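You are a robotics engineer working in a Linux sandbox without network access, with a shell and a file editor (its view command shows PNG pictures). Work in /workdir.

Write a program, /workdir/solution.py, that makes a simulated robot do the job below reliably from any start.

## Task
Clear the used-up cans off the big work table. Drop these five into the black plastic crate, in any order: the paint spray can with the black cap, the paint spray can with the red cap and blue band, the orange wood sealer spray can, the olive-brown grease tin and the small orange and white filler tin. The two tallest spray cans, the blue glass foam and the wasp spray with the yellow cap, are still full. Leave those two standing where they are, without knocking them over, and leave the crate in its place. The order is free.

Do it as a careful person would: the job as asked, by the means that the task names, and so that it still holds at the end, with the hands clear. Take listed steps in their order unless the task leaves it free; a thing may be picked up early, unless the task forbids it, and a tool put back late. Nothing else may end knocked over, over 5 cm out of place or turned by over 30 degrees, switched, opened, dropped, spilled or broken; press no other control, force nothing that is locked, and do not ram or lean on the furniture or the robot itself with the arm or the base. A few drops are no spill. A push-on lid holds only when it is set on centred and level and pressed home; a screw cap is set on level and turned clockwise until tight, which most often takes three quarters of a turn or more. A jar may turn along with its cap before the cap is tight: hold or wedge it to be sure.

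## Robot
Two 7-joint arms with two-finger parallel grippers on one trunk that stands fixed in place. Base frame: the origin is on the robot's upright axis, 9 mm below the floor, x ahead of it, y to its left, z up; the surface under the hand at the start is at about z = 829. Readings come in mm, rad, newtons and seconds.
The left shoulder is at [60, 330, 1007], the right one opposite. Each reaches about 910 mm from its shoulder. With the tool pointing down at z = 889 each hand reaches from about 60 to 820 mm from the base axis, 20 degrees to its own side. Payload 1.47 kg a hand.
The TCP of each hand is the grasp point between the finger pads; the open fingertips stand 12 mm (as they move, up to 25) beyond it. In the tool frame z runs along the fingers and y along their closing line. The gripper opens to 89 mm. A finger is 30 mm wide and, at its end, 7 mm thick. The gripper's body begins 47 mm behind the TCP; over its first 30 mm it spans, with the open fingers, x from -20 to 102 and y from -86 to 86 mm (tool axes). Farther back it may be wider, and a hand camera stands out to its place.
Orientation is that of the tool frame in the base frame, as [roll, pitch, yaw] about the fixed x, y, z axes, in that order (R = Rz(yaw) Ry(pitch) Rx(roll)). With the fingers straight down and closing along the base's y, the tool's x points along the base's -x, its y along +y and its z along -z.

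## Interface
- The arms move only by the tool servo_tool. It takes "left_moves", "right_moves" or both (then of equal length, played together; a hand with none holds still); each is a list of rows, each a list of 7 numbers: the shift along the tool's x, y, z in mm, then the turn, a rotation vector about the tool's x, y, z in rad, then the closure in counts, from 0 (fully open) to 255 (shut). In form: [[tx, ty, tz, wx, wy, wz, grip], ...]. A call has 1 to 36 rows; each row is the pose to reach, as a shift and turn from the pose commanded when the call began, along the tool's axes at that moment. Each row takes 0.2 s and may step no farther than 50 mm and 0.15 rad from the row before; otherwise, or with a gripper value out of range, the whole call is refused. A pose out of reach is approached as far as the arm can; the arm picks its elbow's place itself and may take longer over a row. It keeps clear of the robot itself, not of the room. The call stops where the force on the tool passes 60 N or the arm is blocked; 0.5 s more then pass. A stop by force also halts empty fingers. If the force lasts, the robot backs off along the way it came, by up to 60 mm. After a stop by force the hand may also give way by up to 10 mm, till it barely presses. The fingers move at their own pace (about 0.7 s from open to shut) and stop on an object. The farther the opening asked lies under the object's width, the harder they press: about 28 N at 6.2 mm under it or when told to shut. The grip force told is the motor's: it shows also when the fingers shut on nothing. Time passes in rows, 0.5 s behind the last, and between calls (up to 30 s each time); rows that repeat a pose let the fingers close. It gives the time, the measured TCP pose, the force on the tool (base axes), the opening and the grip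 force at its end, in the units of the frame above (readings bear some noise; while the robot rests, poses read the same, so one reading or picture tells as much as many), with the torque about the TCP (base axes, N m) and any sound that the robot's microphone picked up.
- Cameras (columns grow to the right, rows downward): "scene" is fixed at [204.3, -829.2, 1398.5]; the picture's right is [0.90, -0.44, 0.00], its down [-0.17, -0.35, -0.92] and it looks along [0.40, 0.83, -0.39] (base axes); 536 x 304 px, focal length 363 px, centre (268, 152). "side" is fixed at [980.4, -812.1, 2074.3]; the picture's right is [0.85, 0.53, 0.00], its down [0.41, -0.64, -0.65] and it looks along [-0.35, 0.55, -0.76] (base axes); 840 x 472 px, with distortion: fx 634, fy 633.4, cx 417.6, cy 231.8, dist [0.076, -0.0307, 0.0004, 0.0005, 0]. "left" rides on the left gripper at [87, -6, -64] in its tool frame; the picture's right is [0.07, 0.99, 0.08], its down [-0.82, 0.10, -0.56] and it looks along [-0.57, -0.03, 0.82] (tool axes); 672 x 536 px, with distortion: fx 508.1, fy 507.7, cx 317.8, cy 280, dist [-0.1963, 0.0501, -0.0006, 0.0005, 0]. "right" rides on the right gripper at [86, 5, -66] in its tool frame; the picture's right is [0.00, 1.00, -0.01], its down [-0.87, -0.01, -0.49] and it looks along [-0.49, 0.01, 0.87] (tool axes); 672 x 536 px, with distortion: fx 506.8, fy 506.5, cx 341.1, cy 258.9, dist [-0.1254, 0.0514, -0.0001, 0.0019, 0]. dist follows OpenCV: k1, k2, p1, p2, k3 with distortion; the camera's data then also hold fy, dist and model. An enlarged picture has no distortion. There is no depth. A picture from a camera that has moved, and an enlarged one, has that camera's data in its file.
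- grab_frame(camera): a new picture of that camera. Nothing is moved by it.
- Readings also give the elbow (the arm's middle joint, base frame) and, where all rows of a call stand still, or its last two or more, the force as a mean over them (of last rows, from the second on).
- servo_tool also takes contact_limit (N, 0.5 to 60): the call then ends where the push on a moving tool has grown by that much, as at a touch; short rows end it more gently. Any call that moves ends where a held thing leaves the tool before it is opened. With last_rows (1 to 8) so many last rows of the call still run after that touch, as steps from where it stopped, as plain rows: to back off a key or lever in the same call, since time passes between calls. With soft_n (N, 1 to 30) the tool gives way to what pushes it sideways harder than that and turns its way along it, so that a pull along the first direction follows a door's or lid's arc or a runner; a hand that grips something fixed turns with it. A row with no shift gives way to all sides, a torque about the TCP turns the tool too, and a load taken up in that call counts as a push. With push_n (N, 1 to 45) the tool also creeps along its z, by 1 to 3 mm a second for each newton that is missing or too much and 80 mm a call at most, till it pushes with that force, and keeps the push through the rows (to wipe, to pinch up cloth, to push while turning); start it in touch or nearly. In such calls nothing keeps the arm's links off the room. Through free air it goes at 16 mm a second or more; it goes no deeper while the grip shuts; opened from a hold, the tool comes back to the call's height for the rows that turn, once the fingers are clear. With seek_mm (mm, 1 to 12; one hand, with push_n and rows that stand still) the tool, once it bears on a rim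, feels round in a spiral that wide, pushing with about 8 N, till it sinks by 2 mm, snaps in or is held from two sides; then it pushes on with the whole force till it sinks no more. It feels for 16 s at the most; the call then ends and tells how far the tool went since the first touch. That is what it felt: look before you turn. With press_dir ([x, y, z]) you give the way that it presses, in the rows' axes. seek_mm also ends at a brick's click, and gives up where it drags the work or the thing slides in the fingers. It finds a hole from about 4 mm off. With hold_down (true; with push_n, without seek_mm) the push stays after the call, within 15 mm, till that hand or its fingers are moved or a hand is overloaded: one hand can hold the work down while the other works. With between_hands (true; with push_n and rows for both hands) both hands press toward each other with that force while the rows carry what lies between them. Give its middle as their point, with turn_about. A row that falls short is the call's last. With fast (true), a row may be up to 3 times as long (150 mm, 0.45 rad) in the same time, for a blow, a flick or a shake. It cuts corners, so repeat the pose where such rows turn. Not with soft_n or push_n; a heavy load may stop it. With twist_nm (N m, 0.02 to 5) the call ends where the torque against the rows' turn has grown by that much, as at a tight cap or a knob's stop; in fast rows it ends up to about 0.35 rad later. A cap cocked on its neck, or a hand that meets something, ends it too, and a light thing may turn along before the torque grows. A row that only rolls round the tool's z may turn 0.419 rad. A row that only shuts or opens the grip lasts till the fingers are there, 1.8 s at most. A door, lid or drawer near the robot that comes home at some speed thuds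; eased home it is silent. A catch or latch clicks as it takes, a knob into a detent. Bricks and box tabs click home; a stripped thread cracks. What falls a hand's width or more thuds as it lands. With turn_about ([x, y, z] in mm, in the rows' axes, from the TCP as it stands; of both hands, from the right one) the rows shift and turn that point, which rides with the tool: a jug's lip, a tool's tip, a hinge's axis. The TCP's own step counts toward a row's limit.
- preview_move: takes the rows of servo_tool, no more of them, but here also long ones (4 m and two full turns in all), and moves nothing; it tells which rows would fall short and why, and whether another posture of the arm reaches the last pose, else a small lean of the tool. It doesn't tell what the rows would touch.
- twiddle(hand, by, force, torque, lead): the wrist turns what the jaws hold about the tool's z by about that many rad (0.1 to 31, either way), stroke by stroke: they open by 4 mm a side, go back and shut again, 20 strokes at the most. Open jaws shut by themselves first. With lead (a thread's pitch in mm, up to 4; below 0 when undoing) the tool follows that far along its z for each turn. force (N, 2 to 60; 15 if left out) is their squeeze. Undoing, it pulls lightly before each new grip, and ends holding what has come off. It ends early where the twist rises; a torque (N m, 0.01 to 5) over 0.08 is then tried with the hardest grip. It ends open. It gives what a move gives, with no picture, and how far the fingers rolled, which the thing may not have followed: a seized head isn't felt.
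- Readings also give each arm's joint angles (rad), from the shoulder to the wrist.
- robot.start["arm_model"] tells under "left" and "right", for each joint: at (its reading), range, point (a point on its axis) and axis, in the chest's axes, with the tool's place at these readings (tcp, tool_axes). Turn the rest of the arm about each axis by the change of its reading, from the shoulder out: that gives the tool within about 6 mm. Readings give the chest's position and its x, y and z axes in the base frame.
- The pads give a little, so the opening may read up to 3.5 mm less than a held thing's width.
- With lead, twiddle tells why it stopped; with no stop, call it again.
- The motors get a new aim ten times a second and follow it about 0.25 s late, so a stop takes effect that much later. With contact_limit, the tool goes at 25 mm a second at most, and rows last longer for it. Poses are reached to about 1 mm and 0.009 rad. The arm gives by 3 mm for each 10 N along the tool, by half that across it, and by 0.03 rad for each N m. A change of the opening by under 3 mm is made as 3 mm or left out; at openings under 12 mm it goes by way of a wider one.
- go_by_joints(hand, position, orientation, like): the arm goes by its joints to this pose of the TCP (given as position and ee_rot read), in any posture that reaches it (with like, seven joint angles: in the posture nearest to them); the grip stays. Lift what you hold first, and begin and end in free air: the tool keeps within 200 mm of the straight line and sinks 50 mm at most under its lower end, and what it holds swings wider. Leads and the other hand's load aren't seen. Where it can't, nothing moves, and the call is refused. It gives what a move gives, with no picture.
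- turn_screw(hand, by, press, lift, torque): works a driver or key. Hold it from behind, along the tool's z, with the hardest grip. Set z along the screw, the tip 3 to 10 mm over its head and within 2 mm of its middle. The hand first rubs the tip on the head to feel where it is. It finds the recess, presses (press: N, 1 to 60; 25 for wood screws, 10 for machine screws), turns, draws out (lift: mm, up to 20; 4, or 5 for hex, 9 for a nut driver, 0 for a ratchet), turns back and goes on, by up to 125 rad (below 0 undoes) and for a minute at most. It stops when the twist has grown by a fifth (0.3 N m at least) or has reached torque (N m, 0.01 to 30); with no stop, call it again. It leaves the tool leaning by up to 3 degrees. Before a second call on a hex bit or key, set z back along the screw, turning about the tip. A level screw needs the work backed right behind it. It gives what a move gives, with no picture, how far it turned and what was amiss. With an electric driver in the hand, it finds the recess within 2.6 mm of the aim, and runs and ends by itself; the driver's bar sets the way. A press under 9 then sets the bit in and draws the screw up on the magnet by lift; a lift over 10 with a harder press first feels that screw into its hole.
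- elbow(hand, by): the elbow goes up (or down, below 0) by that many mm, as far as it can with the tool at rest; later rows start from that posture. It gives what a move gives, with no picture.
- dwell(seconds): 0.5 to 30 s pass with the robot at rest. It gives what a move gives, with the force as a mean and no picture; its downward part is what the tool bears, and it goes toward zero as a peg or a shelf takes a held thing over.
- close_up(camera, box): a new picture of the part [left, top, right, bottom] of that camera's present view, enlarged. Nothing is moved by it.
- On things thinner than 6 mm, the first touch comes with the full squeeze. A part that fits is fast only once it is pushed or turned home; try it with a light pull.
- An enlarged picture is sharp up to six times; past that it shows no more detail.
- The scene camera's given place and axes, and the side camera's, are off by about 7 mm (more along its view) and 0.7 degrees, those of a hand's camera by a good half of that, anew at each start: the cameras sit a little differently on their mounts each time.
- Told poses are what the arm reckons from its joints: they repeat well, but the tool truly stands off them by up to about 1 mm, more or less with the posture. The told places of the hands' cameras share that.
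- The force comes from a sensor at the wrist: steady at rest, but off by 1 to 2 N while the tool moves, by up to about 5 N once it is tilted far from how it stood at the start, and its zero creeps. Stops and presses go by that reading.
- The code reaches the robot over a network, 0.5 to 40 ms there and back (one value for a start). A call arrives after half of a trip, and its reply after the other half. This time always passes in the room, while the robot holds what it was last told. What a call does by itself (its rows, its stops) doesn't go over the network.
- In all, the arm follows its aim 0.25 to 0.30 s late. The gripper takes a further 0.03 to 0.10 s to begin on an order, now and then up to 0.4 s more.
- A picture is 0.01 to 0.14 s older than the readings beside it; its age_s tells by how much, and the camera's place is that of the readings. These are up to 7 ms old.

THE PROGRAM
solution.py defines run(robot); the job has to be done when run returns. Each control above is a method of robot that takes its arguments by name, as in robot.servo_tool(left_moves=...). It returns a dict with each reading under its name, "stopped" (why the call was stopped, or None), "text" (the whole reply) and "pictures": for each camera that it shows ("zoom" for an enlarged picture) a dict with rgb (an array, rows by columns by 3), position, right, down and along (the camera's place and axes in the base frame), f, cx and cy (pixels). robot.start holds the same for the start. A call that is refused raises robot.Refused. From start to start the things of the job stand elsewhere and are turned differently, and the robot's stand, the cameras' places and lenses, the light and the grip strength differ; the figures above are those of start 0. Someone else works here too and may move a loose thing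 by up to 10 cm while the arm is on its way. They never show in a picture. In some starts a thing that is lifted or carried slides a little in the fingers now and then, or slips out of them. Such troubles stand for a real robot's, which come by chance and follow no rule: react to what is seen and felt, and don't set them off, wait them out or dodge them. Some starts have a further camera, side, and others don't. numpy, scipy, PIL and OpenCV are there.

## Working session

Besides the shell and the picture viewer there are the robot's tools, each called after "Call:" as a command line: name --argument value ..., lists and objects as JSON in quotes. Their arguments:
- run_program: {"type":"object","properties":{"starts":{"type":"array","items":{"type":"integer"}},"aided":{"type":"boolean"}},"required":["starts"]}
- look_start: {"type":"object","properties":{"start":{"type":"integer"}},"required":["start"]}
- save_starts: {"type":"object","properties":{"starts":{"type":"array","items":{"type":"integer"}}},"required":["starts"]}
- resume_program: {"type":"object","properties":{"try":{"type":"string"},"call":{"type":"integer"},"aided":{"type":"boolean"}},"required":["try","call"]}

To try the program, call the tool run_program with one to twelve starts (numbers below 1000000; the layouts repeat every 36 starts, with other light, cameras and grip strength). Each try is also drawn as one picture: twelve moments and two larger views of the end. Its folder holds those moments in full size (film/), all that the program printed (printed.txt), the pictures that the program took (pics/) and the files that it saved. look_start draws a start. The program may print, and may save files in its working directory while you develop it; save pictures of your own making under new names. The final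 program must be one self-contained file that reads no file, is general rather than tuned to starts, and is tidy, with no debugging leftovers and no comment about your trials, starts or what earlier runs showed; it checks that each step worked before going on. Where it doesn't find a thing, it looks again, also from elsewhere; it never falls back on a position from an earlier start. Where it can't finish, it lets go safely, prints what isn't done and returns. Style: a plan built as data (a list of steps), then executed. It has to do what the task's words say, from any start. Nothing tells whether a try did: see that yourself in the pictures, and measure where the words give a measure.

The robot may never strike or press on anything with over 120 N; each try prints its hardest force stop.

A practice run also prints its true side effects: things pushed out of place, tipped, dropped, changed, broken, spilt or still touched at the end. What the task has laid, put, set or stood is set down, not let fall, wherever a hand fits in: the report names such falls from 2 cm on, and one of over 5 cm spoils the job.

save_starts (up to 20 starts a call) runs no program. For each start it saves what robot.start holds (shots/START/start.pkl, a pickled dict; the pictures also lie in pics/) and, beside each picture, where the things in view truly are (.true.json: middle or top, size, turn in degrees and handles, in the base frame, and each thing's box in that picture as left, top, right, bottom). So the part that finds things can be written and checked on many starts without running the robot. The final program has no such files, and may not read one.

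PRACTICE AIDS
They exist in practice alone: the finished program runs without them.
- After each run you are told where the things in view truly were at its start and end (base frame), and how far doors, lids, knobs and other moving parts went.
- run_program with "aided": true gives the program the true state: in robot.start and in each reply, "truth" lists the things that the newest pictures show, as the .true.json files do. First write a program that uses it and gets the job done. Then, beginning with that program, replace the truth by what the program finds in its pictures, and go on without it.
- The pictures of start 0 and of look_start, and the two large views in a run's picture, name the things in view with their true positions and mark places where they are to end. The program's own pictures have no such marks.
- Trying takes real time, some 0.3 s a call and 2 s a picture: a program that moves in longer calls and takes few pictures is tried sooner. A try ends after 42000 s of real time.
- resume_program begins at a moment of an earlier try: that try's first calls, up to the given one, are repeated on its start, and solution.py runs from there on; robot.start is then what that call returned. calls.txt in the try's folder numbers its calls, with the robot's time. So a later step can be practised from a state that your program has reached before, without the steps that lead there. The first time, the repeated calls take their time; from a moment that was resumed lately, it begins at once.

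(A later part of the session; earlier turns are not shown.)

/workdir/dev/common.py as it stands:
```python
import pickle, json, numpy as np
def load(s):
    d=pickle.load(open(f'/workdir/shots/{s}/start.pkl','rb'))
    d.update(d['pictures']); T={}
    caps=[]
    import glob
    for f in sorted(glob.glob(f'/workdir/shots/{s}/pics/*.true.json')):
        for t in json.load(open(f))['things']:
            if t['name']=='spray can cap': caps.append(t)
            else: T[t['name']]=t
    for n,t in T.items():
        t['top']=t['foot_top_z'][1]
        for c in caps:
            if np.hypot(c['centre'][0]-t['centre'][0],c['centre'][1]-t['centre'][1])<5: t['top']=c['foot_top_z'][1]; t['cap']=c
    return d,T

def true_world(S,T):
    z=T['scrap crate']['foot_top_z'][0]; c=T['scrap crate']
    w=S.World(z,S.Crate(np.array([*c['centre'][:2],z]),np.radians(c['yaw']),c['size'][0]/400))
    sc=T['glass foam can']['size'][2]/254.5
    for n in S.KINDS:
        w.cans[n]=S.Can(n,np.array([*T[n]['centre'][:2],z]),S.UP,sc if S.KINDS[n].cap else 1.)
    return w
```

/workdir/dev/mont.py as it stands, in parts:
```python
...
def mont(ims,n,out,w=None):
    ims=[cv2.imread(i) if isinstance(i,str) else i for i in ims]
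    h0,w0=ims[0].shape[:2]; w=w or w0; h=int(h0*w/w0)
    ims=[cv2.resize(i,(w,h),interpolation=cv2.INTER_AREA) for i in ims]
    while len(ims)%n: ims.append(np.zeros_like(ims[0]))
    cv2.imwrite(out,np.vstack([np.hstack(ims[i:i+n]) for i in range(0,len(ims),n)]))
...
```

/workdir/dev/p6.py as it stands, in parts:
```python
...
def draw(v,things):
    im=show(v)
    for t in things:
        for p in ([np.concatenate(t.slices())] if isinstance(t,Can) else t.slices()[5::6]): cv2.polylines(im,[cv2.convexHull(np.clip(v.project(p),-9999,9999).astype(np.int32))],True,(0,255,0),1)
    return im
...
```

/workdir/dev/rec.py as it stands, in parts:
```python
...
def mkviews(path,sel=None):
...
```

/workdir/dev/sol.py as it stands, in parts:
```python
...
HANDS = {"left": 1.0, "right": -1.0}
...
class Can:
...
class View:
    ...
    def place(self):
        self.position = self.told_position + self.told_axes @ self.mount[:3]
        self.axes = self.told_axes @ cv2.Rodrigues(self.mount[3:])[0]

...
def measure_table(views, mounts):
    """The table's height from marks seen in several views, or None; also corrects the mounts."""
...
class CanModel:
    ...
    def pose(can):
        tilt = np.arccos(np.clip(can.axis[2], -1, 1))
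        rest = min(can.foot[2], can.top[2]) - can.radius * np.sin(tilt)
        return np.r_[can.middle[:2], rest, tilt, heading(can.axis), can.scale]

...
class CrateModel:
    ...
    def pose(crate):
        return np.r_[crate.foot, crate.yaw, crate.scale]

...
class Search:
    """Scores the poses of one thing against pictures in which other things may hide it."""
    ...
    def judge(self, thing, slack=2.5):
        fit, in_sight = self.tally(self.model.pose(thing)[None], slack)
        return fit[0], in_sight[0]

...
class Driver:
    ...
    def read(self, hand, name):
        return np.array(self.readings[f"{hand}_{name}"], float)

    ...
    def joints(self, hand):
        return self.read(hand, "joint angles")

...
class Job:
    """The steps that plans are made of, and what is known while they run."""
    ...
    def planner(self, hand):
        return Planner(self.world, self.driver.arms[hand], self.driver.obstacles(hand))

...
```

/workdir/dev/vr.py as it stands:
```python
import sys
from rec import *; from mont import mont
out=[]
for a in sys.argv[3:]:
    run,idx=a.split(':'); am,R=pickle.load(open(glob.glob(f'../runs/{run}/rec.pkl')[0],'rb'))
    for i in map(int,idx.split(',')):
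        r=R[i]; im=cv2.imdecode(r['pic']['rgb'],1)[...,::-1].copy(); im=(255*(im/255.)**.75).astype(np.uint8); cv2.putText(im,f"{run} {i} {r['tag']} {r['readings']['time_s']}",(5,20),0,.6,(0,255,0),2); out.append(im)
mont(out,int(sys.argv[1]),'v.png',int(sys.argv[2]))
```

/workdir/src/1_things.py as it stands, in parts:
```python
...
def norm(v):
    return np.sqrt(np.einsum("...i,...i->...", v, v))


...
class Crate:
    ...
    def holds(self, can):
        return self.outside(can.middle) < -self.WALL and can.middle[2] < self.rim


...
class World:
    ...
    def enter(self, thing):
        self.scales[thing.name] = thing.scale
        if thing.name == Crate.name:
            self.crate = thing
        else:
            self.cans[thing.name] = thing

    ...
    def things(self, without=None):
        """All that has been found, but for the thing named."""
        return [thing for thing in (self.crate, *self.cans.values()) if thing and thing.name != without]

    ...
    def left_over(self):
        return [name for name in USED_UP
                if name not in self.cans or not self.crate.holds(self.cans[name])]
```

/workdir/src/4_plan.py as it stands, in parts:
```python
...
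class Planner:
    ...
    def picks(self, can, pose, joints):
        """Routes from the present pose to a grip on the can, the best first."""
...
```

Call:
resume_program --try "013_start4" --call 64 --aided true

```text
start 4: the program ran to its end; ended at 135 s after 3 calls; force stops 0; side effects: spray can is still touched; spray can/cap is still touched; picture: runs/016_start4/film.png
truly, at the start (base frame, mm): black paint can middle [570.0, 38.0, 912.0], turned 49.0 degrees; scrap crate middle [862.0, -200.0, 911.0], turned -97.0 degrees; red paint can middle [397.0, -503.0, 923.0], turned 39.0 degrees; wood sealer can middle [429.0, -234.0, 920.0], turned 83.0 degrees; grease tin middle [652.0, -147.0, 901.0], turned 38.0 degrees; filler tin middle [372.0, -360.0, 891.0], turned 78.0 degrees; glass foam can middle [625.0, 225.0, 953.0], turned 106.0 degrees; wasp spray can middle [470.0, -331.0, 950.0], turned 166.0 degrees; spray can cap middle [470.0, -331.0, 1067.0], turned 166.0 degrees; spray can cap middle [429.0, -234.0, 1006.0], turned 83.0 degrees; spray can cap middle [397.0, -503.0, 1011.0], turned 39.0 degrees; spray can cap middle [625.0, 225.0, 1072.0], turned 106.0 degrees
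truly, at the end (base frame, mm): black paint can middle [570.0, 38.0, 912.0], turned 49.0 degrees; scrap crate middle [862.0, -200.0, 911.0], turned -97.0 degrees; red paint can middle [882.0, -224.0, 871.0], turned 144.0 degrees; wood sealer can middle [427.0, -235.0, 926.0], turned 85.0 degrees; grease tin middle [652.0, -147.0, 901.0], turned 38.0 degrees; filler tin middle [372.0, -360.0, 891.0], turned 78.0 degrees; glass foam can middle [625.0, 225.0, 953.0], turned 106.0 degrees; wasp spray can middle [470.0, -331.0, 950.0], turned 166.0 degrees; spray can cap middle [429.0, -235.0, 1010.0], turned 84.0 degrees; spray can cap middle [470.0, -331.0, 1067.0], turned 166.0 degrees; spray can cap middle [570.0, 38.0, 991.0], turned 49.0 degrees; spray can cap middle [829.0, -296.0, 871.0], turned 144.0 degrees
truly, parts that move: nail slides from 0 (shut) to 22 (open) mm: 0 at the start, 0 to 0 on the way, 0 at the end
135.3 [ 430.3 -224.9 1000. ] [[-0.07, -0.99, -0.14], [-0.45, 0.15, -0.88], [0.89, 0.0, -0.45]] [-0.3, 1.8, -4.5] [-0.04, -0.02, 0.05] 64.4 27.3 None
     wood sealer can [-61.2   1.6  42.8] [65.0, 65.0, 187.0] [831.0, 1021.0] 2
     spray can cap [13.5 -0.2  4.6] [65.0, 65.0, 48.0] [986.0, 1035.0] 1
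```

```bash
cd /workdir/dev && ls ../runs/014_start9/pics | head -50; ls ../runs/016_start4/pics; cat mont.py; python3 - <<'E'
import glob,cv2
from mont import mont
f=sorted(glob.glob('../runs/014_start9/pics/*right.png')); g=sorted(glob.glob('../runs/014_start9/pics/*left.png'))
fs=[f[1],f[2],f[4],f[-1],g[1],g[-1]]+sorted(glob.glob('../runs/016_start4/pics/*t.png'))
print(fs)
mont([cv2.imread(x) for x in fs],4,'v.png',400)
E
```

```text
095_right.json
095_right.png
096_left.json
096_left.png
098_right.json
098_right.png
099_left.json
099_left.png
101_right.json
101_right.png
102_left.json
102_left.png
105_right.json
105_right.png
106_left.json
106_left.png
108_right.json
108_right.png
109_left.json
109_left.png
111_right.json
111_right.png
112_left.json
112_left.png
114_right.json
114_right.png
115_left.json
115_left.png
117_right.json
117_right.png
118_left.json
118_left.png
120_right.json
120_right.png
121_left.json
121_left.png
124_right.json
124_right.png
125_left.json
125_left.png
080_left.json
080_left.png
081_right.json
081_right.png
082_scene.json
082_scene.png
import cv2,sys,numpy as np
def mont(ims,n,out,w=None):
    ims=[cv2.imread(i) if isinstance(i,str) else i for i in ims]
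    h0,w0=ims[0].shape[:2]; w=w or w0; h=int(h0*w/w0)
    ims=[cv2.resize(i,(w,h),interpolation=cv2.INTER_AREA) for i in ims]
    while len(ims)%n: ims.append(np.zeros_like(ims[0]))
    cv2.imwrite(out,np.vstack([np.hstack(ims[i:i+n]) for i in range(0,len(ims),n)]))
if __name__=='__main__': mont(sys.argv[3:],int(sys.argv[1]),'/workdir/dev/v.png',int(sys.argv[2]))
['../runs/014_start9/pics/098_right.png', '../runs/014_start9/pics/101_right.png', '../runs/014_start9/pics/108_right.png', '../runs/014_start9/pics/124_right.png', '../runs/014_start9/pics/099_left.png', '../runs/014_start9/pics/125_left.png', '../runs/016_start4/pics/080_left.png', '../runs/016_start4/pics/081_right.png']
```

View /workdir/dev/v.png

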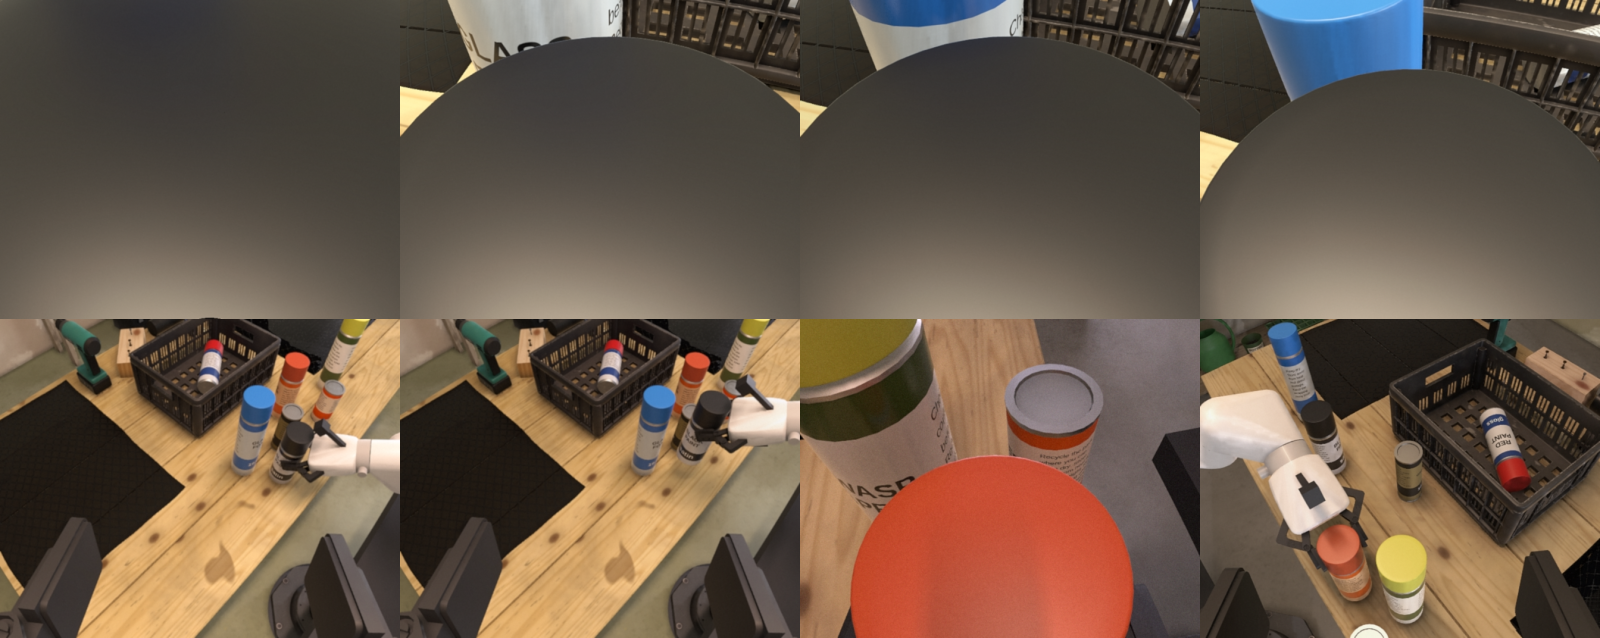

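```bash
cd /workdir && cat > solution.py <<'E'
import numpy as np
from scipy.spatial.transform import Rotation
def run(robot):
    h='right'; r=robot.start
    def show(tag,r):
        T=robot.grab_frame(camera='left').get('truth') or []
        p=np.array(r[h+'_position'])
        print(tag,r['time_s'],p,r[h+'_ft_force'],r[h+'_finger_gap'],r[h+'_finger_force'],r.get('stopped'),r.get('sound'))
        for t in T:
            n=t['name']
            if 'black' in n or ('cap' in n and np.linalg.norm(np.array(t['centre'])[:2]-p[:2])<60): print('    ',n,t['centre'],t['foot_top_z'],t['tilt'])
    def go(r,dz,n,g=255,**k):
        R=Rotation.from_euler('xyz',r[h+'_ee_rot']).as_matrix()
        return robot.servo_tool(right_moves=[[*(np.array([0,0,z])@R),0,0,0,g] for z in np.linspace(0,dz,n+1)[1:]],**k)
    show('start',r)
    r=go(r,1060-r[h+'_position'][2],8); show('near',r)
    r=go(r,925-r[h+'_position'][2],14,contact_limit=8); show('touch',r)
    r=go(r,925-r[h+'_position'][2],14,contact_limit=20); show('press',r)
    r=go(r,0,1,0); show('open',r)
    r=go(r,918-r[h+'_position'][2],5,0); r=go(r,0,1,255); r=go(r,30,5); show('regrip',r)
    r=go(r,-35,5,contact_limit=5); r=go(r,0,1,0); r=go(r,300,10,0); show('end',r)
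E
```

```text
(no output)
```

Call:
resume_program --try "013_start9" --call 78 --aided true

```text
start 9: the program ran to its end; ended at 177 s after 17 calls; force stops 0; side effects: none; picture: runs/017_start9/film.png
truly, at the start (base frame, mm): black paint can middle [476.0, 9.0, 907.0], turned 174.0 degrees; scrap crate middle [864.0, -106.0, 900.0], turned -91.0 degrees; red paint can middle [433.0, -379.0, 917.0], turned -66.0 degrees; wood sealer can middle [611.0, -183.0, 915.0], turned 110.0 degrees; grease tin middle [536.0, -73.0, 895.0], turned 100.0 degrees; filler tin middle [505.0, -261.0, 885.0], turned 30.0 degrees; glass foam can middle [570.0, 61.0, 948.0], turned -91.0 degrees; wasp spray can middle [566.0, -407.0, 945.0], turned 47.0 degrees; spray can cap middle [433.0, -379.0, 1007.0], turned -66.0 degrees; spray can cap middle [476.0, 9.0, 987.0], turned 174.0 degrees; spray can cap middle [570.0, 61.0, 1069.0], turned -91.0 degrees; spray can cap middle [566.0, -407.0, 1063.0], turned 47.0 degrees; spray can cap middle [611.0, -183.0, 1002.0], turned 110.0 degrees
truly, at the end (base frame, mm): black paint can middle [476.0, 9.0, 907.0], turned 173.0 degrees; scrap crate middle [866.0, -106.0, 900.0], turned -90.0 degrees; red paint can middle [882.0, -145.0, 864.0], turned 36.0 degrees; wood sealer can middle [611.0, -183.0, 915.0], turned 110.0 degrees; grease tin middle [536.0, -73.0, 895.0], turned 100.0 degrees; filler tin middle [505.0, -261.0, 885.0], turned 30.0 degrees; glass foam can middle [570.0, 61.0, 948.0], turned -91.0 degrees; wasp spray can middle [566.0, -407.0, 945.0], turned 47.0 degrees; spray can cap middle [570.0, 61.0, 1069.0], turned -91.0 degrees; spray can cap middle [476.0, 9.0, 987.0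], turned 173.0 degrees; spray can cap middle [611.0, -183.0, 1002.0], turned 110.0 degrees; spray can cap middle [566.0, -407.0, 1063.0], turned 47.0 degrees
start 153.2 [ 468.5    6.3 1252.5] [-0.4, 0.0, -2.1] 64.7 27.9 None None
     black paint can [475.0, 9.0, 1234.0] [1147.0, 1322.0] 0
     spray can cap [474.0, 9.0, 1314.0] [1289.0, 1339.0] 0
near 155.4 [ 468.9    5.3 1059. ] [0.0, -0.1, -2.8] 64.7 27.9 None None
     black paint can [475.0, 8.0, 1041.0] [953.0, 1129.0] 0
     spray can cap [475.0, 8.0, 1121.0] [1096.0, 1145.0] 0
touch 161.4 [469.    5.3 925.7] [0.0, -0.1, -2.6] 64.4 28.0 None None
     black paint can [475.0, 8.0, 908.0] [820.0, 995.0] 0
     spray can cap [475.0, 8.0, 987.0] [963.0, 1012.0] 0
press 164.8 [469.2   5.6 925.2] [-0.1, -0.1, -1.2] 64.4 27.8 None None
     black paint can [476.0, 9.0, 907.0] [820.0, 995.0] 0
     spray can cap [475.0, 9.0, 987.0] [962.0, 1012.0] 0
open 166.0 [469.2   5.6 925.2] [-0.1, -0.2, 0.1] 88.8 0.0 None None
     black paint can [475.0, 9.0, 907.0] [820.0, 994.0] 0
     spray can cap [475.0, 9.0, 987.0] [962.0, 1011.0] 0
regrip 171.0 [469.1   5.5 946.9] [0.0, -0.2, -2.7] 64.7 27.9 None None
     black paint can [476.0, 9.0, 936.0] [849.0, 1024.0] 0
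     spray can cap [476.0, 9.0, 1016.0] [991.0, 1040.0] 0
end 176.7 [ 468.6    6.5 1218.2] [0.2, 0.1, 0.3] 88.8 0.1 None None
     black paint can [476.0, 9.0, 907.0] [820.0, 994.0] 0
     spray can cap [476.0, 9.0, 987.0] [962.0, 1011.0] 0
```

```bash
cd /workdir/dev && python3 - <<'E'
import pickle,numpy as np
am,R=pickle.load(open('../runs/013_start9/rec.pkl','rb'))
for i in range(30,38):
    r=R[i]; d=r['readings']; print(i,r['tag'],r['hand'],d['time_s'],d['right_position'],d['right_ee_rot'],d['right_ft_force'],d['right_finger_gap'],d['right_finger_force'],d.get('sound'))
E
python3 vr.py 3 530 013_start9:33,34,38
```

```text
30 aim/execute right 144.0 [415.4, -14.9, 1159.9] [3.136, -1.098, 0.377] [0.1, 0.1, 0.0] 88.8 0.1 None
31 aim/execute left 144.0 [415.4, -14.9, 1159.9] [3.136, -1.098, 0.377] [0.1, 0.1, 0.0] 88.8 0.1 None
32 aim/execute right 146.4 [415.1, -15.3, 954.4] [3.133, -1.1, 0.37] [0.1, -0.2, 0.2] 88.8 0.1 None
33 aim/execute left 146.4 [415.1, -15.3, 954.4] [3.133, -1.1, 0.37] [0.1, -0.2, 0.2] 88.8 0.1 None
34 check_crate/execute left 158.7 [841.5, -13.8, 1046.0] [2.348, 0.34, 2.548] [-0.8, -0.3, -0.1] 64.0 24.4 None
35 check_crate/execute left 161.0 [842.3, -14.7, 1008.7] [2.351, 0.344, 2.541] [-0.1, -0.1, 0.2] 64.0 24.3 None
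36 look_from/review right 167.9 [620.6, -131.3, 1329.8] [3.14, -0.843, 0.101] [-0.1, 0.0, -0.3] 88.8 0.1 None
37 look_from/review right 170.7 [380.2, -436.0, 1399.7] [3.126, -1.135, 0.892] [-0.1, -0.3, -0.2] 88.8 0.0 None
```

View /workdir/dev/v.png

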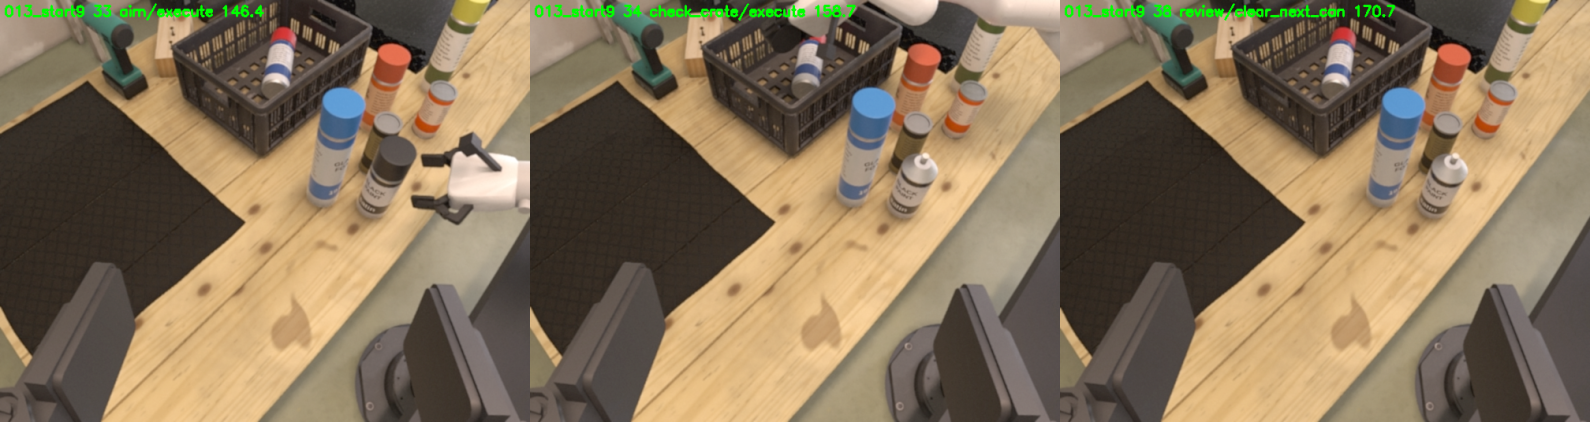

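```bash
cd /workdir && python3 - <<'E'
s=open('solution.py').read()
s=s.replace("""    r=go(r,1060-r[h+'_position'][2],8); show('near',r)
""","""    r=go(r,52,3,0); r=go(r,0,1,255); show('oncap',r); r=go(r,200,5); show('up',r)
    r=go(r,1030-r[h+'_position'][2],8); show('near',r)
""").replace("r=go(r,925-r[h+'_position'][2],14,contact_limit=20)","r=go(r,-12,10,contact_limit=20)")
open('solution.py','w').write(s)
E
```

```text
(no output)
```

Call:
resume_program --try "013_start9" --call 76 --aided true

```text
start 9: the program ran to its end; ended at 173 s after 22 calls; force stops 0; side effects: none; picture: runs/018_start9/film.png
truly, at the start (base frame, mm): black paint can middle [476.0, 9.0, 907.0], turned 174.0 degrees; scrap crate middle [864.0, -106.0, 900.0], turned -91.0 degrees; red paint can middle [433.0, -379.0, 917.0], turned -66.0 degrees; wood sealer can middle [611.0, -183.0, 915.0], turned 110.0 degrees; grease tin middle [536.0, -73.0, 895.0], turned 100.0 degrees; filler tin middle [505.0, -261.0, 885.0], turned 30.0 degrees; glass foam can middle [570.0, 61.0, 948.0], turned -91.0 degrees; wasp spray can middle [566.0, -407.0, 945.0], turned 47.0 degrees; spray can cap middle [433.0, -379.0, 1007.0], turned -66.0 degrees; spray can cap middle [476.0, 9.0, 987.0], turned 174.0 degrees; spray can cap middle [570.0, 61.0, 1069.0], turned -91.0 degrees; spray can cap middle [566.0, -407.0, 1063.0], turned 47.0 degrees; spray can cap middle [611.0, -183.0, 1002.0], turned 110.0 degrees
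truly, at the end (base frame, mm): black paint can middle [476.0, 9.0, 907.0], turned 173.0 degrees; scrap crate middle [866.0, -106.0, 900.0], turned -90.0 degrees; red paint can middle [882.0, -145.0, 864.0], turned 36.0 degrees; wood sealer can middle [611.0, -183.0, 915.0], turned 110.0 degrees; grease tin middle [536.0, -73.0, 895.0], turned 100.0 degrees; filler tin middle [505.0, -261.0, 885.0], turned 30.0 degrees; glass foam can middle [570.0, 61.0, 948.0], turned -91.0 degrees; wasp spray can middle [566.0, -407.0, 945.0], turned 47.0 degrees; spray can cap middle [570.0, 61.0, 1069.0], turned -91.0 degrees; spray can cap middle [476.0, 9.0, 985.0], turned 174.0 degrees; spray can cap middle [611.0, -183.0, 1002.0], turned 110.0 degrees; spray can cap middle [566.0, -407.0, 1063.0], turned 47.0 degrees
start 148.5 [470.1   5.9 925.1] [-0.3, -0.1, 0.2] 88.8 0.0 None None
     black paint can [476.0, 9.0, 907.0] [820.0, 994.0] 0
     spray can cap [476.0, 9.0, 987.0] [962.0, 1011.0] 0
oncap 151.5 [469.6   6.  977.9] [-0.1, 0.0, 0.4] 64.4 27.9 None None
     black paint can [476.0, 9.0, 907.0] [820.0, 994.0] 0
     spray can cap [476.0, 9.0, 987.0] [962.0, 1011.0] 0
up 153.1 [ 468.1    5.  1178.4] [-0.4, -0.4, -2.2] 64.4 27.4 None None
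     black paint can [475.0, 8.0, 1108.0] [1020.0, 1195.0] 0
     spray can cap [474.0, 8.0, 1187.0] [1162.0, 1212.0] 0
near 155.3 [ 468.8    5.1 1028.8] [0.2, 0.1, -2.5] 64.4 27.6 None None
     black paint can [475.0, 8.0, 957.0] [870.0, 1045.0] 0
     spray can cap [475.0, 8.0, 1037.0] [1013.0, 1062.0] 0
touch 158.4 [469.3   6.2 978.1] [-0.3, -0.4, -0.4] 64.4 27.5 stopped in row 9 (right hand): the force on the tool changed by as much as was asked; the commanded pose now lies on the row's line, as far along as the tool got None
     black paint can [476.0, 9.0, 907.0] [820.0, 994.0] 0
     spray can cap [476.0, 9.0, 985.0] [960.0, 1009.0] 0
press 161.0 [469.4   5.8 978. ] [-0.2, -0.2, 0.2] 64.4 27.1 stopped in row 10 (right hand): the force on the tool changed by as much as was asked; the commanded pose now lies on the row's line, as far along as the tool got None
     black paint can [476.0, 9.0, 907.0] [820.0, 995.0] 0
     spray can cap [476.0, 9.0, 985.0] [960.0, 1009.0] 0
open 162.2 [469.5   5.9 978.2] [-0.1, -0.2, 0.3] 88.8 0.1 None None
     black paint can [476.0, 9.0, 907.0] [820.0, 994.0] 0
     spray can cap [476.0, 9.0, 985.0] [960.0, 1009.0] 0
regrip 167.1 [469.    5.3 947. ] [0.1, 0.2, -2.4] 64.7 27.8 None None
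     black paint can [476.0, 9.0, 937.0] [849.0, 1024.0] 0
     spray can cap [476.0, 9.0, 1014.0] [990.0, 1039.0] 0
end 172.9 [ 469.3    5.9 1217.6] [-0.1, 0.2, 0.1] 88.8 0.2 None None
     black paint can [476.0, 9.0, 907.0] [820.0, 994.0] 0
     spray can cap [476.0, 9.0, 985.0] [960.0, 1009.0] 0
```

```bash
cd /workdir && sed -i 's/r=go(r,200,5); show/r=go(r,280,2,fast=True); show/' solution.py
```

```text
(no output)
```

Call:
resume_program --try "013_start9" --call 76 --aided true

```text
start 9: the program ran to its end; ended at 172 s after 22 calls; force stops 0; side effects: none; picture: runs/019_start9/film.png
truly, at the start (base frame, mm): black paint can middle [476.0, 9.0, 907.0], turned 174.0 degrees; scrap crate middle [864.0, -106.0, 900.0], turned -91.0 degrees; red paint can middle [433.0, -379.0, 917.0], turned -66.0 degrees; wood sealer can middle [611.0, -183.0, 915.0], turned 110.0 degrees; grease tin middle [536.0, -73.0, 895.0], turned 100.0 degrees; filler tin middle [505.0, -261.0, 885.0], turned 30.0 degrees; glass foam can middle [570.0, 61.0, 948.0], turned -91.0 degrees; wasp spray can middle [566.0, -407.0, 945.0], turned 47.0 degrees; spray can cap middle [433.0, -379.0, 1007.0], turned -66.0 degrees; spray can cap middle [476.0, 9.0, 987.0], turned 174.0 degrees; spray can cap middle [570.0, 61.0, 1069.0], turned -91.0 degrees; spray can cap middle [566.0, -407.0, 1063.0], turned 47.0 degrees; spray can cap middle [611.0, -183.0, 1002.0], turned 110.0 degrees
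truly, at the end (base frame, mm): black paint can middle [477.0, 10.0, 907.0], turned 173.0 degrees; scrap crate middle [866.0, -106.0, 900.0], turned -90.0 degrees; red paint can middle [882.0, -145.0, 864.0], turned 36.0 degrees; wood sealer can middle [611.0, -183.0, 915.0], turned 110.0 degrees; grease tin middle [536.0, -73.0, 895.0], turned 100.0 degrees; filler tin middle [505.0, -261.0, 885.0], turned 30.0 degrees; glass foam can middle [570.0, 61.0, 948.0], turned -91.0 degrees; wasp spray can middle [566.0, -407.0, 945.0], turned 47.0 degrees; spray can cap middle [570.0, 61.0, 1069.0], turned -91.0 degrees; spray can cap middle [477.0, 10.0, 985.0], turned 174.0 degrees; spray can cap middle [611.0, -183.0, 1002.0], turned 110.0 degrees; spray can cap middle [566.0, -407.0, 1063.0], turned 47.0 degrees
start 148.5 [470.1   5.9 925.1] [-0.3, -0.1, 0.2] 88.8 0.0 None None
     black paint can [476.0, 9.0, 907.0] [820.0, 994.0] 0
     spray can cap [476.0, 9.0, 987.0] [962.0, 1011.0] 0
oncap 151.5 [469.6   6.  977.9] [-0.1, 0.0, 0.4] 64.4 27.9 None None
     black paint can [476.0, 9.0, 907.0] [820.0, 994.0] 0
     spray can cap [476.0, 9.0, 987.0] [962.0, 1011.0] 0
up 152.7 [ 467.9    4.6 1259. ] [0.1, -0.2, -2.1] 64.4 27.4 None None
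     black paint can [475.0, 8.0, 1188.0] [1101.0, 1276.0] 1
     spray can cap [474.0, 8.0, 1268.0] [1243.0, 1293.0] 0
near 154.9 [ 468.6    6.8 1028.6] [0.0, -0.3, -2.1] 64.4 27.7 None None
     black paint can [475.0, 10.0, 957.0] [870.0, 1045.0] 0
     spray can cap [475.0, 10.0, 1037.0] [1012.0, 1062.0] 0
touch 158.0 [469.6   6.9 978.2] [0.0, 0.1, -0.8] 64.4 27.9 stopped in row 9 (right hand): the force on the tool changed by as much as was asked; the commanded pose now lies on the row's line, as far along as the tool got None
     black paint can [476.0, 10.0, 907.0] [820.0, 995.0] 0
     spray can cap [476.0, 10.0, 985.0] [960.0, 1009.0] 0
press 160.6 [469.7   6.8 977.9] [-0.3, -0.2, 0.4] 64.4 27.8 stopped in row 10 (right hand): the force on the tool changed by as much as was asked; the commanded pose now lies on the row's line, as far along as the tool got None
     black paint can [476.0, 10.0, 907.0] [820.0, 994.0] 0
     spray can cap [476.0, 10.0, 985.0] [960.0, 1009.0] 0
open 161.7 [469.6   7.  977.8] [-0.1, 0.2, 0.3] 88.8 0.0 None None
     black paint can [476.0, 10.0, 907.0] [820.0, 994.0] 0
     spray can cap [476.0, 10.0, 985.0] [960.0, 1009.0] 0
regrip 166.6 [469.1   6.7 947.7] [-0.2, -0.1, -2.2] 64.7 28.6 None None
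     black paint can [476.0, 10.0, 937.0] [850.0, 1024.0] 0
     spray can cap [476.0, 10.0, 1014.0] [990.0, 1039.0] 0
end 172.3 [ 470.5    6.9 1218.5] [0.0, 0.0, 0.1] 88.8 0.0 None None
     black paint can [477.0, 10.0, 907.0] [820.0, 994.0] 0
     spray can cap [477.0, 10.0, 985.0] [960.0, 1009.0] 0
```

```bash
cd /workdir && sed -i 's/r=go(r,52,3,0)/r=go(r,72,3,0)/' solution.py
```

```text
(no output)
```

Call:
resume_program --try "013_start9" --call 76 --aided true

```text
start 9: the program ran to its end; ended at 174 s after 22 calls; force stops 0; side effects: none; picture: runs/020_start9/film.png
truly, at the start (base frame, mm): black paint can middle [476.0, 9.0, 907.0], turned 174.0 degrees; scrap crate middle [864.0, -106.0, 900.0], turned -91.0 degrees; red paint can middle [433.0, -379.0, 917.0], turned -66.0 degrees; wood sealer can middle [611.0, -183.0, 915.0], turned 110.0 degrees; grease tin middle [536.0, -73.0, 895.0], turned 100.0 degrees; filler tin middle [505.0, -261.0, 885.0], turned 30.0 degrees; glass foam can middle [570.0, 61.0, 948.0], turned -91.0 degrees; wasp spray can middle [566.0, -407.0, 945.0], turned 47.0 degrees; spray can cap middle [433.0, -379.0, 1007.0], turned -66.0 degrees; spray can cap middle [476.0, 9.0, 987.0], turned 174.0 degrees; spray can cap middle [570.0, 61.0, 1069.0], turned -91.0 degrees; spray can cap middle [566.0, -407.0, 1063.0], turned 47.0 degrees; spray can cap middle [611.0, -183.0, 1002.0], turned 110.0 degrees
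truly, at the end (base frame, mm): black paint can middle [475.0, 8.0, 907.0], turned 171.0 degrees; scrap crate middle [866.0, -106.0, 900.0], turned -90.0 degrees; red paint can middle [882.0, -145.0, 864.0], turned 36.0 degrees; wood sealer can middle [611.0, -183.0, 915.0], turned 110.0 degrees; grease tin middle [536.0, -73.0, 895.0], turned 100.0 degrees; filler tin middle [505.0, -261.0, 885.0], turned 30.0 degrees; glass foam can middle [570.0, 61.0, 948.0], turned -91.0 degrees; wasp spray can middle [566.0, -407.0, 945.0], turned 47.0 degrees; spray can cap middle [570.0, 61.0, 1069.0], turned -91.0 degrees; spray can cap middle [475.0, 8.0, 987.0], turned 174.0 degrees; spray can cap middle [611.0, -183.0, 1002.0], turned 110.0 degrees; spray can cap middle [566.0, -407.0, 1063.0], turned 47.0 degrees
start 148.5 [470.1   5.9 925.1] [-0.3, -0.1, 0.2] 88.8 0.0 None None
     black paint can [476.0, 9.0, 907.0] [820.0, 994.0] 0
     spray can cap [476.0, 9.0, 987.0] [962.0, 1011.0] 0
oncap 151.5 [469.5   5.4 997.5] [-0.3, 0.1, -0.1] 64.4 28.0 None None
     black paint can [476.0, 9.0, 907.0] [820.0, 995.0] 0
     spray can cap [476.0, 8.0, 987.0] [962.0, 1011.0] 0
up 153.5 [ 470.2    6.3 1276.1] [-0.3, -0.1, 0.4] 64.4 27.8 None None
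     black paint can [475.0, 6.0, 907.0] [820.0, 994.0] 0
     spray can cap [472.0, 7.0, 1258.0] [1230.0, 1286.0] 5
near 156.5 [ 469.6    5.2 1031.9] [-0.2, 0.0, 0.2] 64.4 27.2 None None
     black paint can [475.0, 6.0, 907.0] [820.0, 994.0] 0
     spray can cap [472.0, 7.0, 1014.0] [986.0, 1042.0] 5
touch 158.7 [ 469.6    6.4 1005.2] [-0.2, 0.1, -2.0] 64.4 27.6 stopped in row 5 (right hand): the force on the tool changed by as much as was asked; the commanded pose now lies on the row's line, as far along as the tool got None
     black paint can [468.0, 7.0, 908.0] [819.0, 996.0] 2
     spray can cap [472.0, 8.0, 987.0] [960.0, 1015.0] 4
press 161.3 [ 471.5    7.3 1005.2] [-1.8, -1.1, 18.8] 64.4 27.9 None None
     black paint can [471.0, 8.0, 908.0] [819.0, 997.0] 2
     spray can cap [474.0, 9.0, 988.0] [961.0, 1014.0] 3
open 163.1 [ 471.7    7.2 1005.3] [-0.3, 0.0, 0.1] 88.8 0.1 None None
     black paint can [471.0, 8.0, 907.0] [820.0, 994.0] 0
     spray can cap [471.0, 8.0, 987.0] [962.0, 1011.0] 0
regrip 167.4 [467.1   4.5 936.6] [-0.3, 0.0, -2.3] 64.7 28.2 None None
     black paint can [473.0, 7.0, 937.0] [850.0, 1025.0] 0
     spray can cap [473.0, 7.0, 1017.0] [992.0, 1042.0] 0
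end 174.0 [ 468.3    3.8 1205.5] [-0.3, 0.1, 0.4] 88.8 0.1 None None
     black paint can [475.0, 8.0, 907.0] [820.0, 994.0] 0
     spray can cap [475.0, 8.0, 987.0] [962.0, 1011.0] 0
```

```bash
cd /workdir/dev && cat tp.py; cat > lw.py <<'E'
import os; os.environ['OMP_NUM_THREADS']='1'
from rec import *; from sol import *
np.set_printoptions(precision=2,suppress=True,linewidth=200)
def job_at(run,i=-1):
    am,R=pickle.load(open(f'../runs/{run}/rec.pkl','rb'))
    class Rb: Refused=Exception
    rb=Rb(); rb.start=dict(R[i]['readings'],arm_model=am); j=Job(rb)
    for n,d in R[i]['world']: j.world.enter(Crate(**d) if n=='crate' else Can(**d))
    j.world.table=j.world.crate.foot[2]
    return j
if __name__=='__main__':
  for run in ('013_start3','013_start8'):
    j=job_at(run); w=j.world; print(run,w.crate,w.left_over())
    for n,c in w.cans.items(): print('  ',n,c.middle,c.axis,w.crate.holds(c))
    for n in w.left_over():
        for h in HANDS:
            r=j.planner(h).picks(w.cans[n],j.driver.pose(h),j.driver.joints(h)); print(n,h,len(r),[round(x.cost,1) for x in r[:5]])
E
python3 lw.py; python3 vr.py 2 640 013_start3:-3,-2 013_start8:-3,-2
```

```text
import os; os.environ['OMP_NUM_THREADS']='1'
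import sol as S, sys, time
from sol import *
from common import *
for s in map(int,sys.argv[1:]):
    d,T=load(s); w=true_world(S,T); dr=Driver(type('R',(),{'start':d})); dr.readings=dict(d)
    for h in HANDS:
        dr.readings.update({h+'_position':[380,440*HANDS[h],1400],h+'_ee_rot':Rotation.from_matrix(tool_axes(deg(-50*HANDS[h]),deg(65))).as_euler('xyz')})
        q=HOME_POSTURE
        for _ in range(20): q,e=dr.arms[h].step_toward(q,*dr.pose(h))
        dr.readings[h+'_joint angles']=q
    print('start',s,w.crate.foot[:2],end=': ')
    while w.left_over():
        t=time.time(); opts=[]
        for h in HANDS:
            P=Planner(w,dr.arms[h],dr.obstacles(h))
            for n in w.left_over():
                r=P.picks(w.cans[n],dr.pose(h),dr.joints(h))
                if r: opts.append((r[0].cost+(0 if KINDS[n].cap else 2),h,n,r[0],P))
        opts.sort(key=lambda o:o[0]); t1=time.time()-t
        if not opts: print('   NO PICK',w.left_over()); break
        n=opts[0][2]; res=[]
        for c,h,n2,r,P in opts:
            if n2==n:
                dl=P.delivery(r.hold,r.legs['approach'].end,r.joints)
                if dl: res.append((r.cost+dl.cost,h,r,dl))
        if not res: print('   NO DELIVERY',n); break
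        c,h,r,dl=min(res,key=lambda x:x[0]); can=r.hold.can_at(*dl.legs['lower'].end)
        if can.upright: new=replace(can,foot=np.r_[can.foot[:2],w.crate.floor])
        else: ax=level(heading(can.axis)); new=replace(can,axis=ax,foot=np.r_[can.middle[:2],w.crate.floor+can.radius]-ax*can.height/2)
        gap=w.distance(np.linspace(new.foot+20*new.axis,new.top-20*new.axis,7),n).min()-can.radius
        print(f'{n[:3]} {h[0]} {r.cost:.1f}/{dl.cost:.1f} f{can.middle[2]-new.middle[2]:.0f}{"U" if can.upright else ""} g{gap:.0f} t{time.time()-t:.0f}',end=' | ',flush=True)
        w.cans[n]=new
    print(); pickle.dump(w,open(f'/tmp/w{s}.pkl','wb'))
013_start3 Crate(foot=array([ 815.44, -166.62,  815.98]), yaw=np.float64(1.4765477650630674), scale=np.float64(0.9723784212002079)) ['filler tin', 'grease tin']
   wasp spray can [ 469.98 -323.38  946.1 ] [0. 0. 1.] False
   glass foam can [349.47  94.71 948.55] [0. 0. 1.] False
   black paint can [766.77 -78.64 857.77] [-0.58 -0.82  0.01] True
   wood sealer can [ 814.95 -162.99  859.03] [-0.57 -0.82 -0.01] True
   red paint can [ 874.05 -217.93  859.66] [-0.45 -0.89 -0.01] True
   filler tin [ 396.98 -325.23  847.42] [ 0.43 -0.9  -0.02] False
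filler tin left 8 [np.float64(3.5), np.float64(3.5), np.float64(4.2), np.float64(4.3), np.float64(4.8)]
filler tin right 14 [np.float64(3.2), np.float64(3.2), np.float64(3.2), np.float64(3.2), np.float64(3.6)]Traceback (most recent call last):
  File "/workdir/dev/lw.py", line 17, in <module>
    r=j.planner(h).picks(w.cans[n],j.driver.pose(h),j.driver.joints(h)); print(n,h,len(r),[round(x.cost,1) for x in r[:5]])
                         ~~~~~~^^^
KeyError: 'grease tin'
```

View /workdir/dev/v.png

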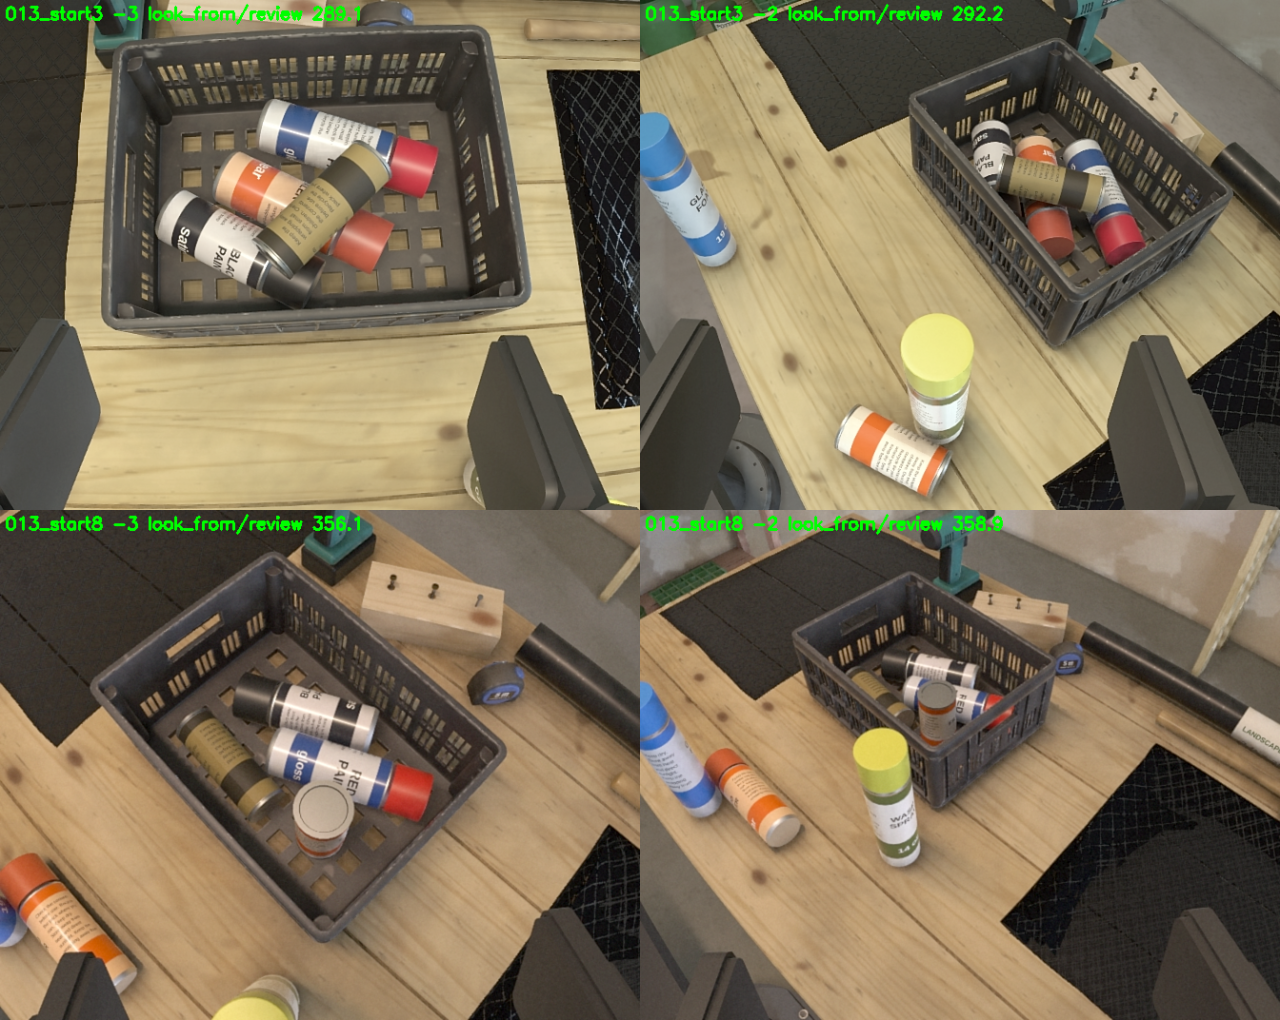

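```bash
cd /workdir/dev && nproc && cat ../runs/013_start10/printed.txt && cat > p8.py <<'E'
from p6 import *
import copy
def setup(run):
    V,m=mkviews(f'../runs/{run}/rec.pkl'); z=measure_table(V[:14],list(m.values())); [v.place() for v in V]
    return V,z
def world_at(v,z):
    w=World(z)
    for n,d in v.rec['world']: w.enter(Crate(**d) if n=='crate' else Can(**d))
    return w
if __name__=='__main__':
    V,z=setup('013_start10'); print([(i,v.rec['tag'][:12]) for i,v in enumerate(V)][36:56])
    w0=world_at(V[14],z); w=world_at(V[47],z); w1=world_at(V[50],z); VV=V[47:50]
    for ww in (w,w1):
        for t in ww.things(): print(t.name,np.array(Search(t.name,VV,ww).judge(t)),getattr(t,'middle',t.foot))
        print()
    mont([draw(v,ww.things()) for ww in (w,w1) for v in VV],3,'v.png',600)
E
python3 p8.py
```

```text
2
  [14] .41 .51 .50 .47 .44 .43 .43 .40 
red r 0.2/7.5 f36   [23] red m0.31 t90 d4 
woo r 2.1/9.4 f141   [32] woo m0.38 t90 d48 red m0.30 t88 
gre r 0.3/6.2 f65U   [41] gre m0.35 t0 d2 
bla r 0.4/11.9 f100   [50] woo m0.27 t79 ['red paint can', 'black paint can']
  [64] ['red paint can', 'black paint can']
  [78] ['red paint can', 'black paint can']
fil r 0.5/4.7 f50U   [87] fil m0.27 t80 d66 ['red paint can', 'black paint can']
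Not done: the red paint can was not found; the black paint can was not found
[(36, 'check_crate/'), (37, 'check_crate/'), (38, 'look_from/re'), (39, 'look_from/re'), (40, 'review/clear'), (41, 'aim/execute'), (42, 'aim/execute'), (43, 'aim/execute'), (44, 'aim/execute'), (45, 'check_crate/'), (46, 'check_crate/'), (47, 'look_from/re'), (48, 'look_from/re'), (49, 'review/clear'), (50, 'look_from/su'), (51, 'look_from/su'), (52, 'look_from/su'), (53, 'look_from/su'), (54, 'look_from/su'), (55, 'look_from/su')]
crate [0.29 0.57] [834.07 -86.85 826.08]
glass foam can [0.86 0.77] [530.5  116.84 969.15]
wasp spray can [0.73 0.57] [ 420.57 -406.15  966.68]
filler tin [0.79 0.74] [ 506.68 -250.59  891.79]
wood sealer can [0.12 0.6 ] [802.57 -82.87 872.2 ]
grease tin [0.67 0.78] [ 866.02 -217.71  912.2 ]

crate [0.26 0.67] [834.07 -86.85 826.08]
glass foam can [0.86 0.77] [530.5  116.84 969.15]
wasp spray can [0.73 0.57] [ 420.57 -406.15  966.68]
filler tin [0.79 0.74] [ 506.68 -250.59  891.79]
grease tin [0.66 0.8 ] [ 866.02 -217.71  912.2 ]
wood sealer can [0.68 0.33] [736.16 -82.76 884.1 ]
```

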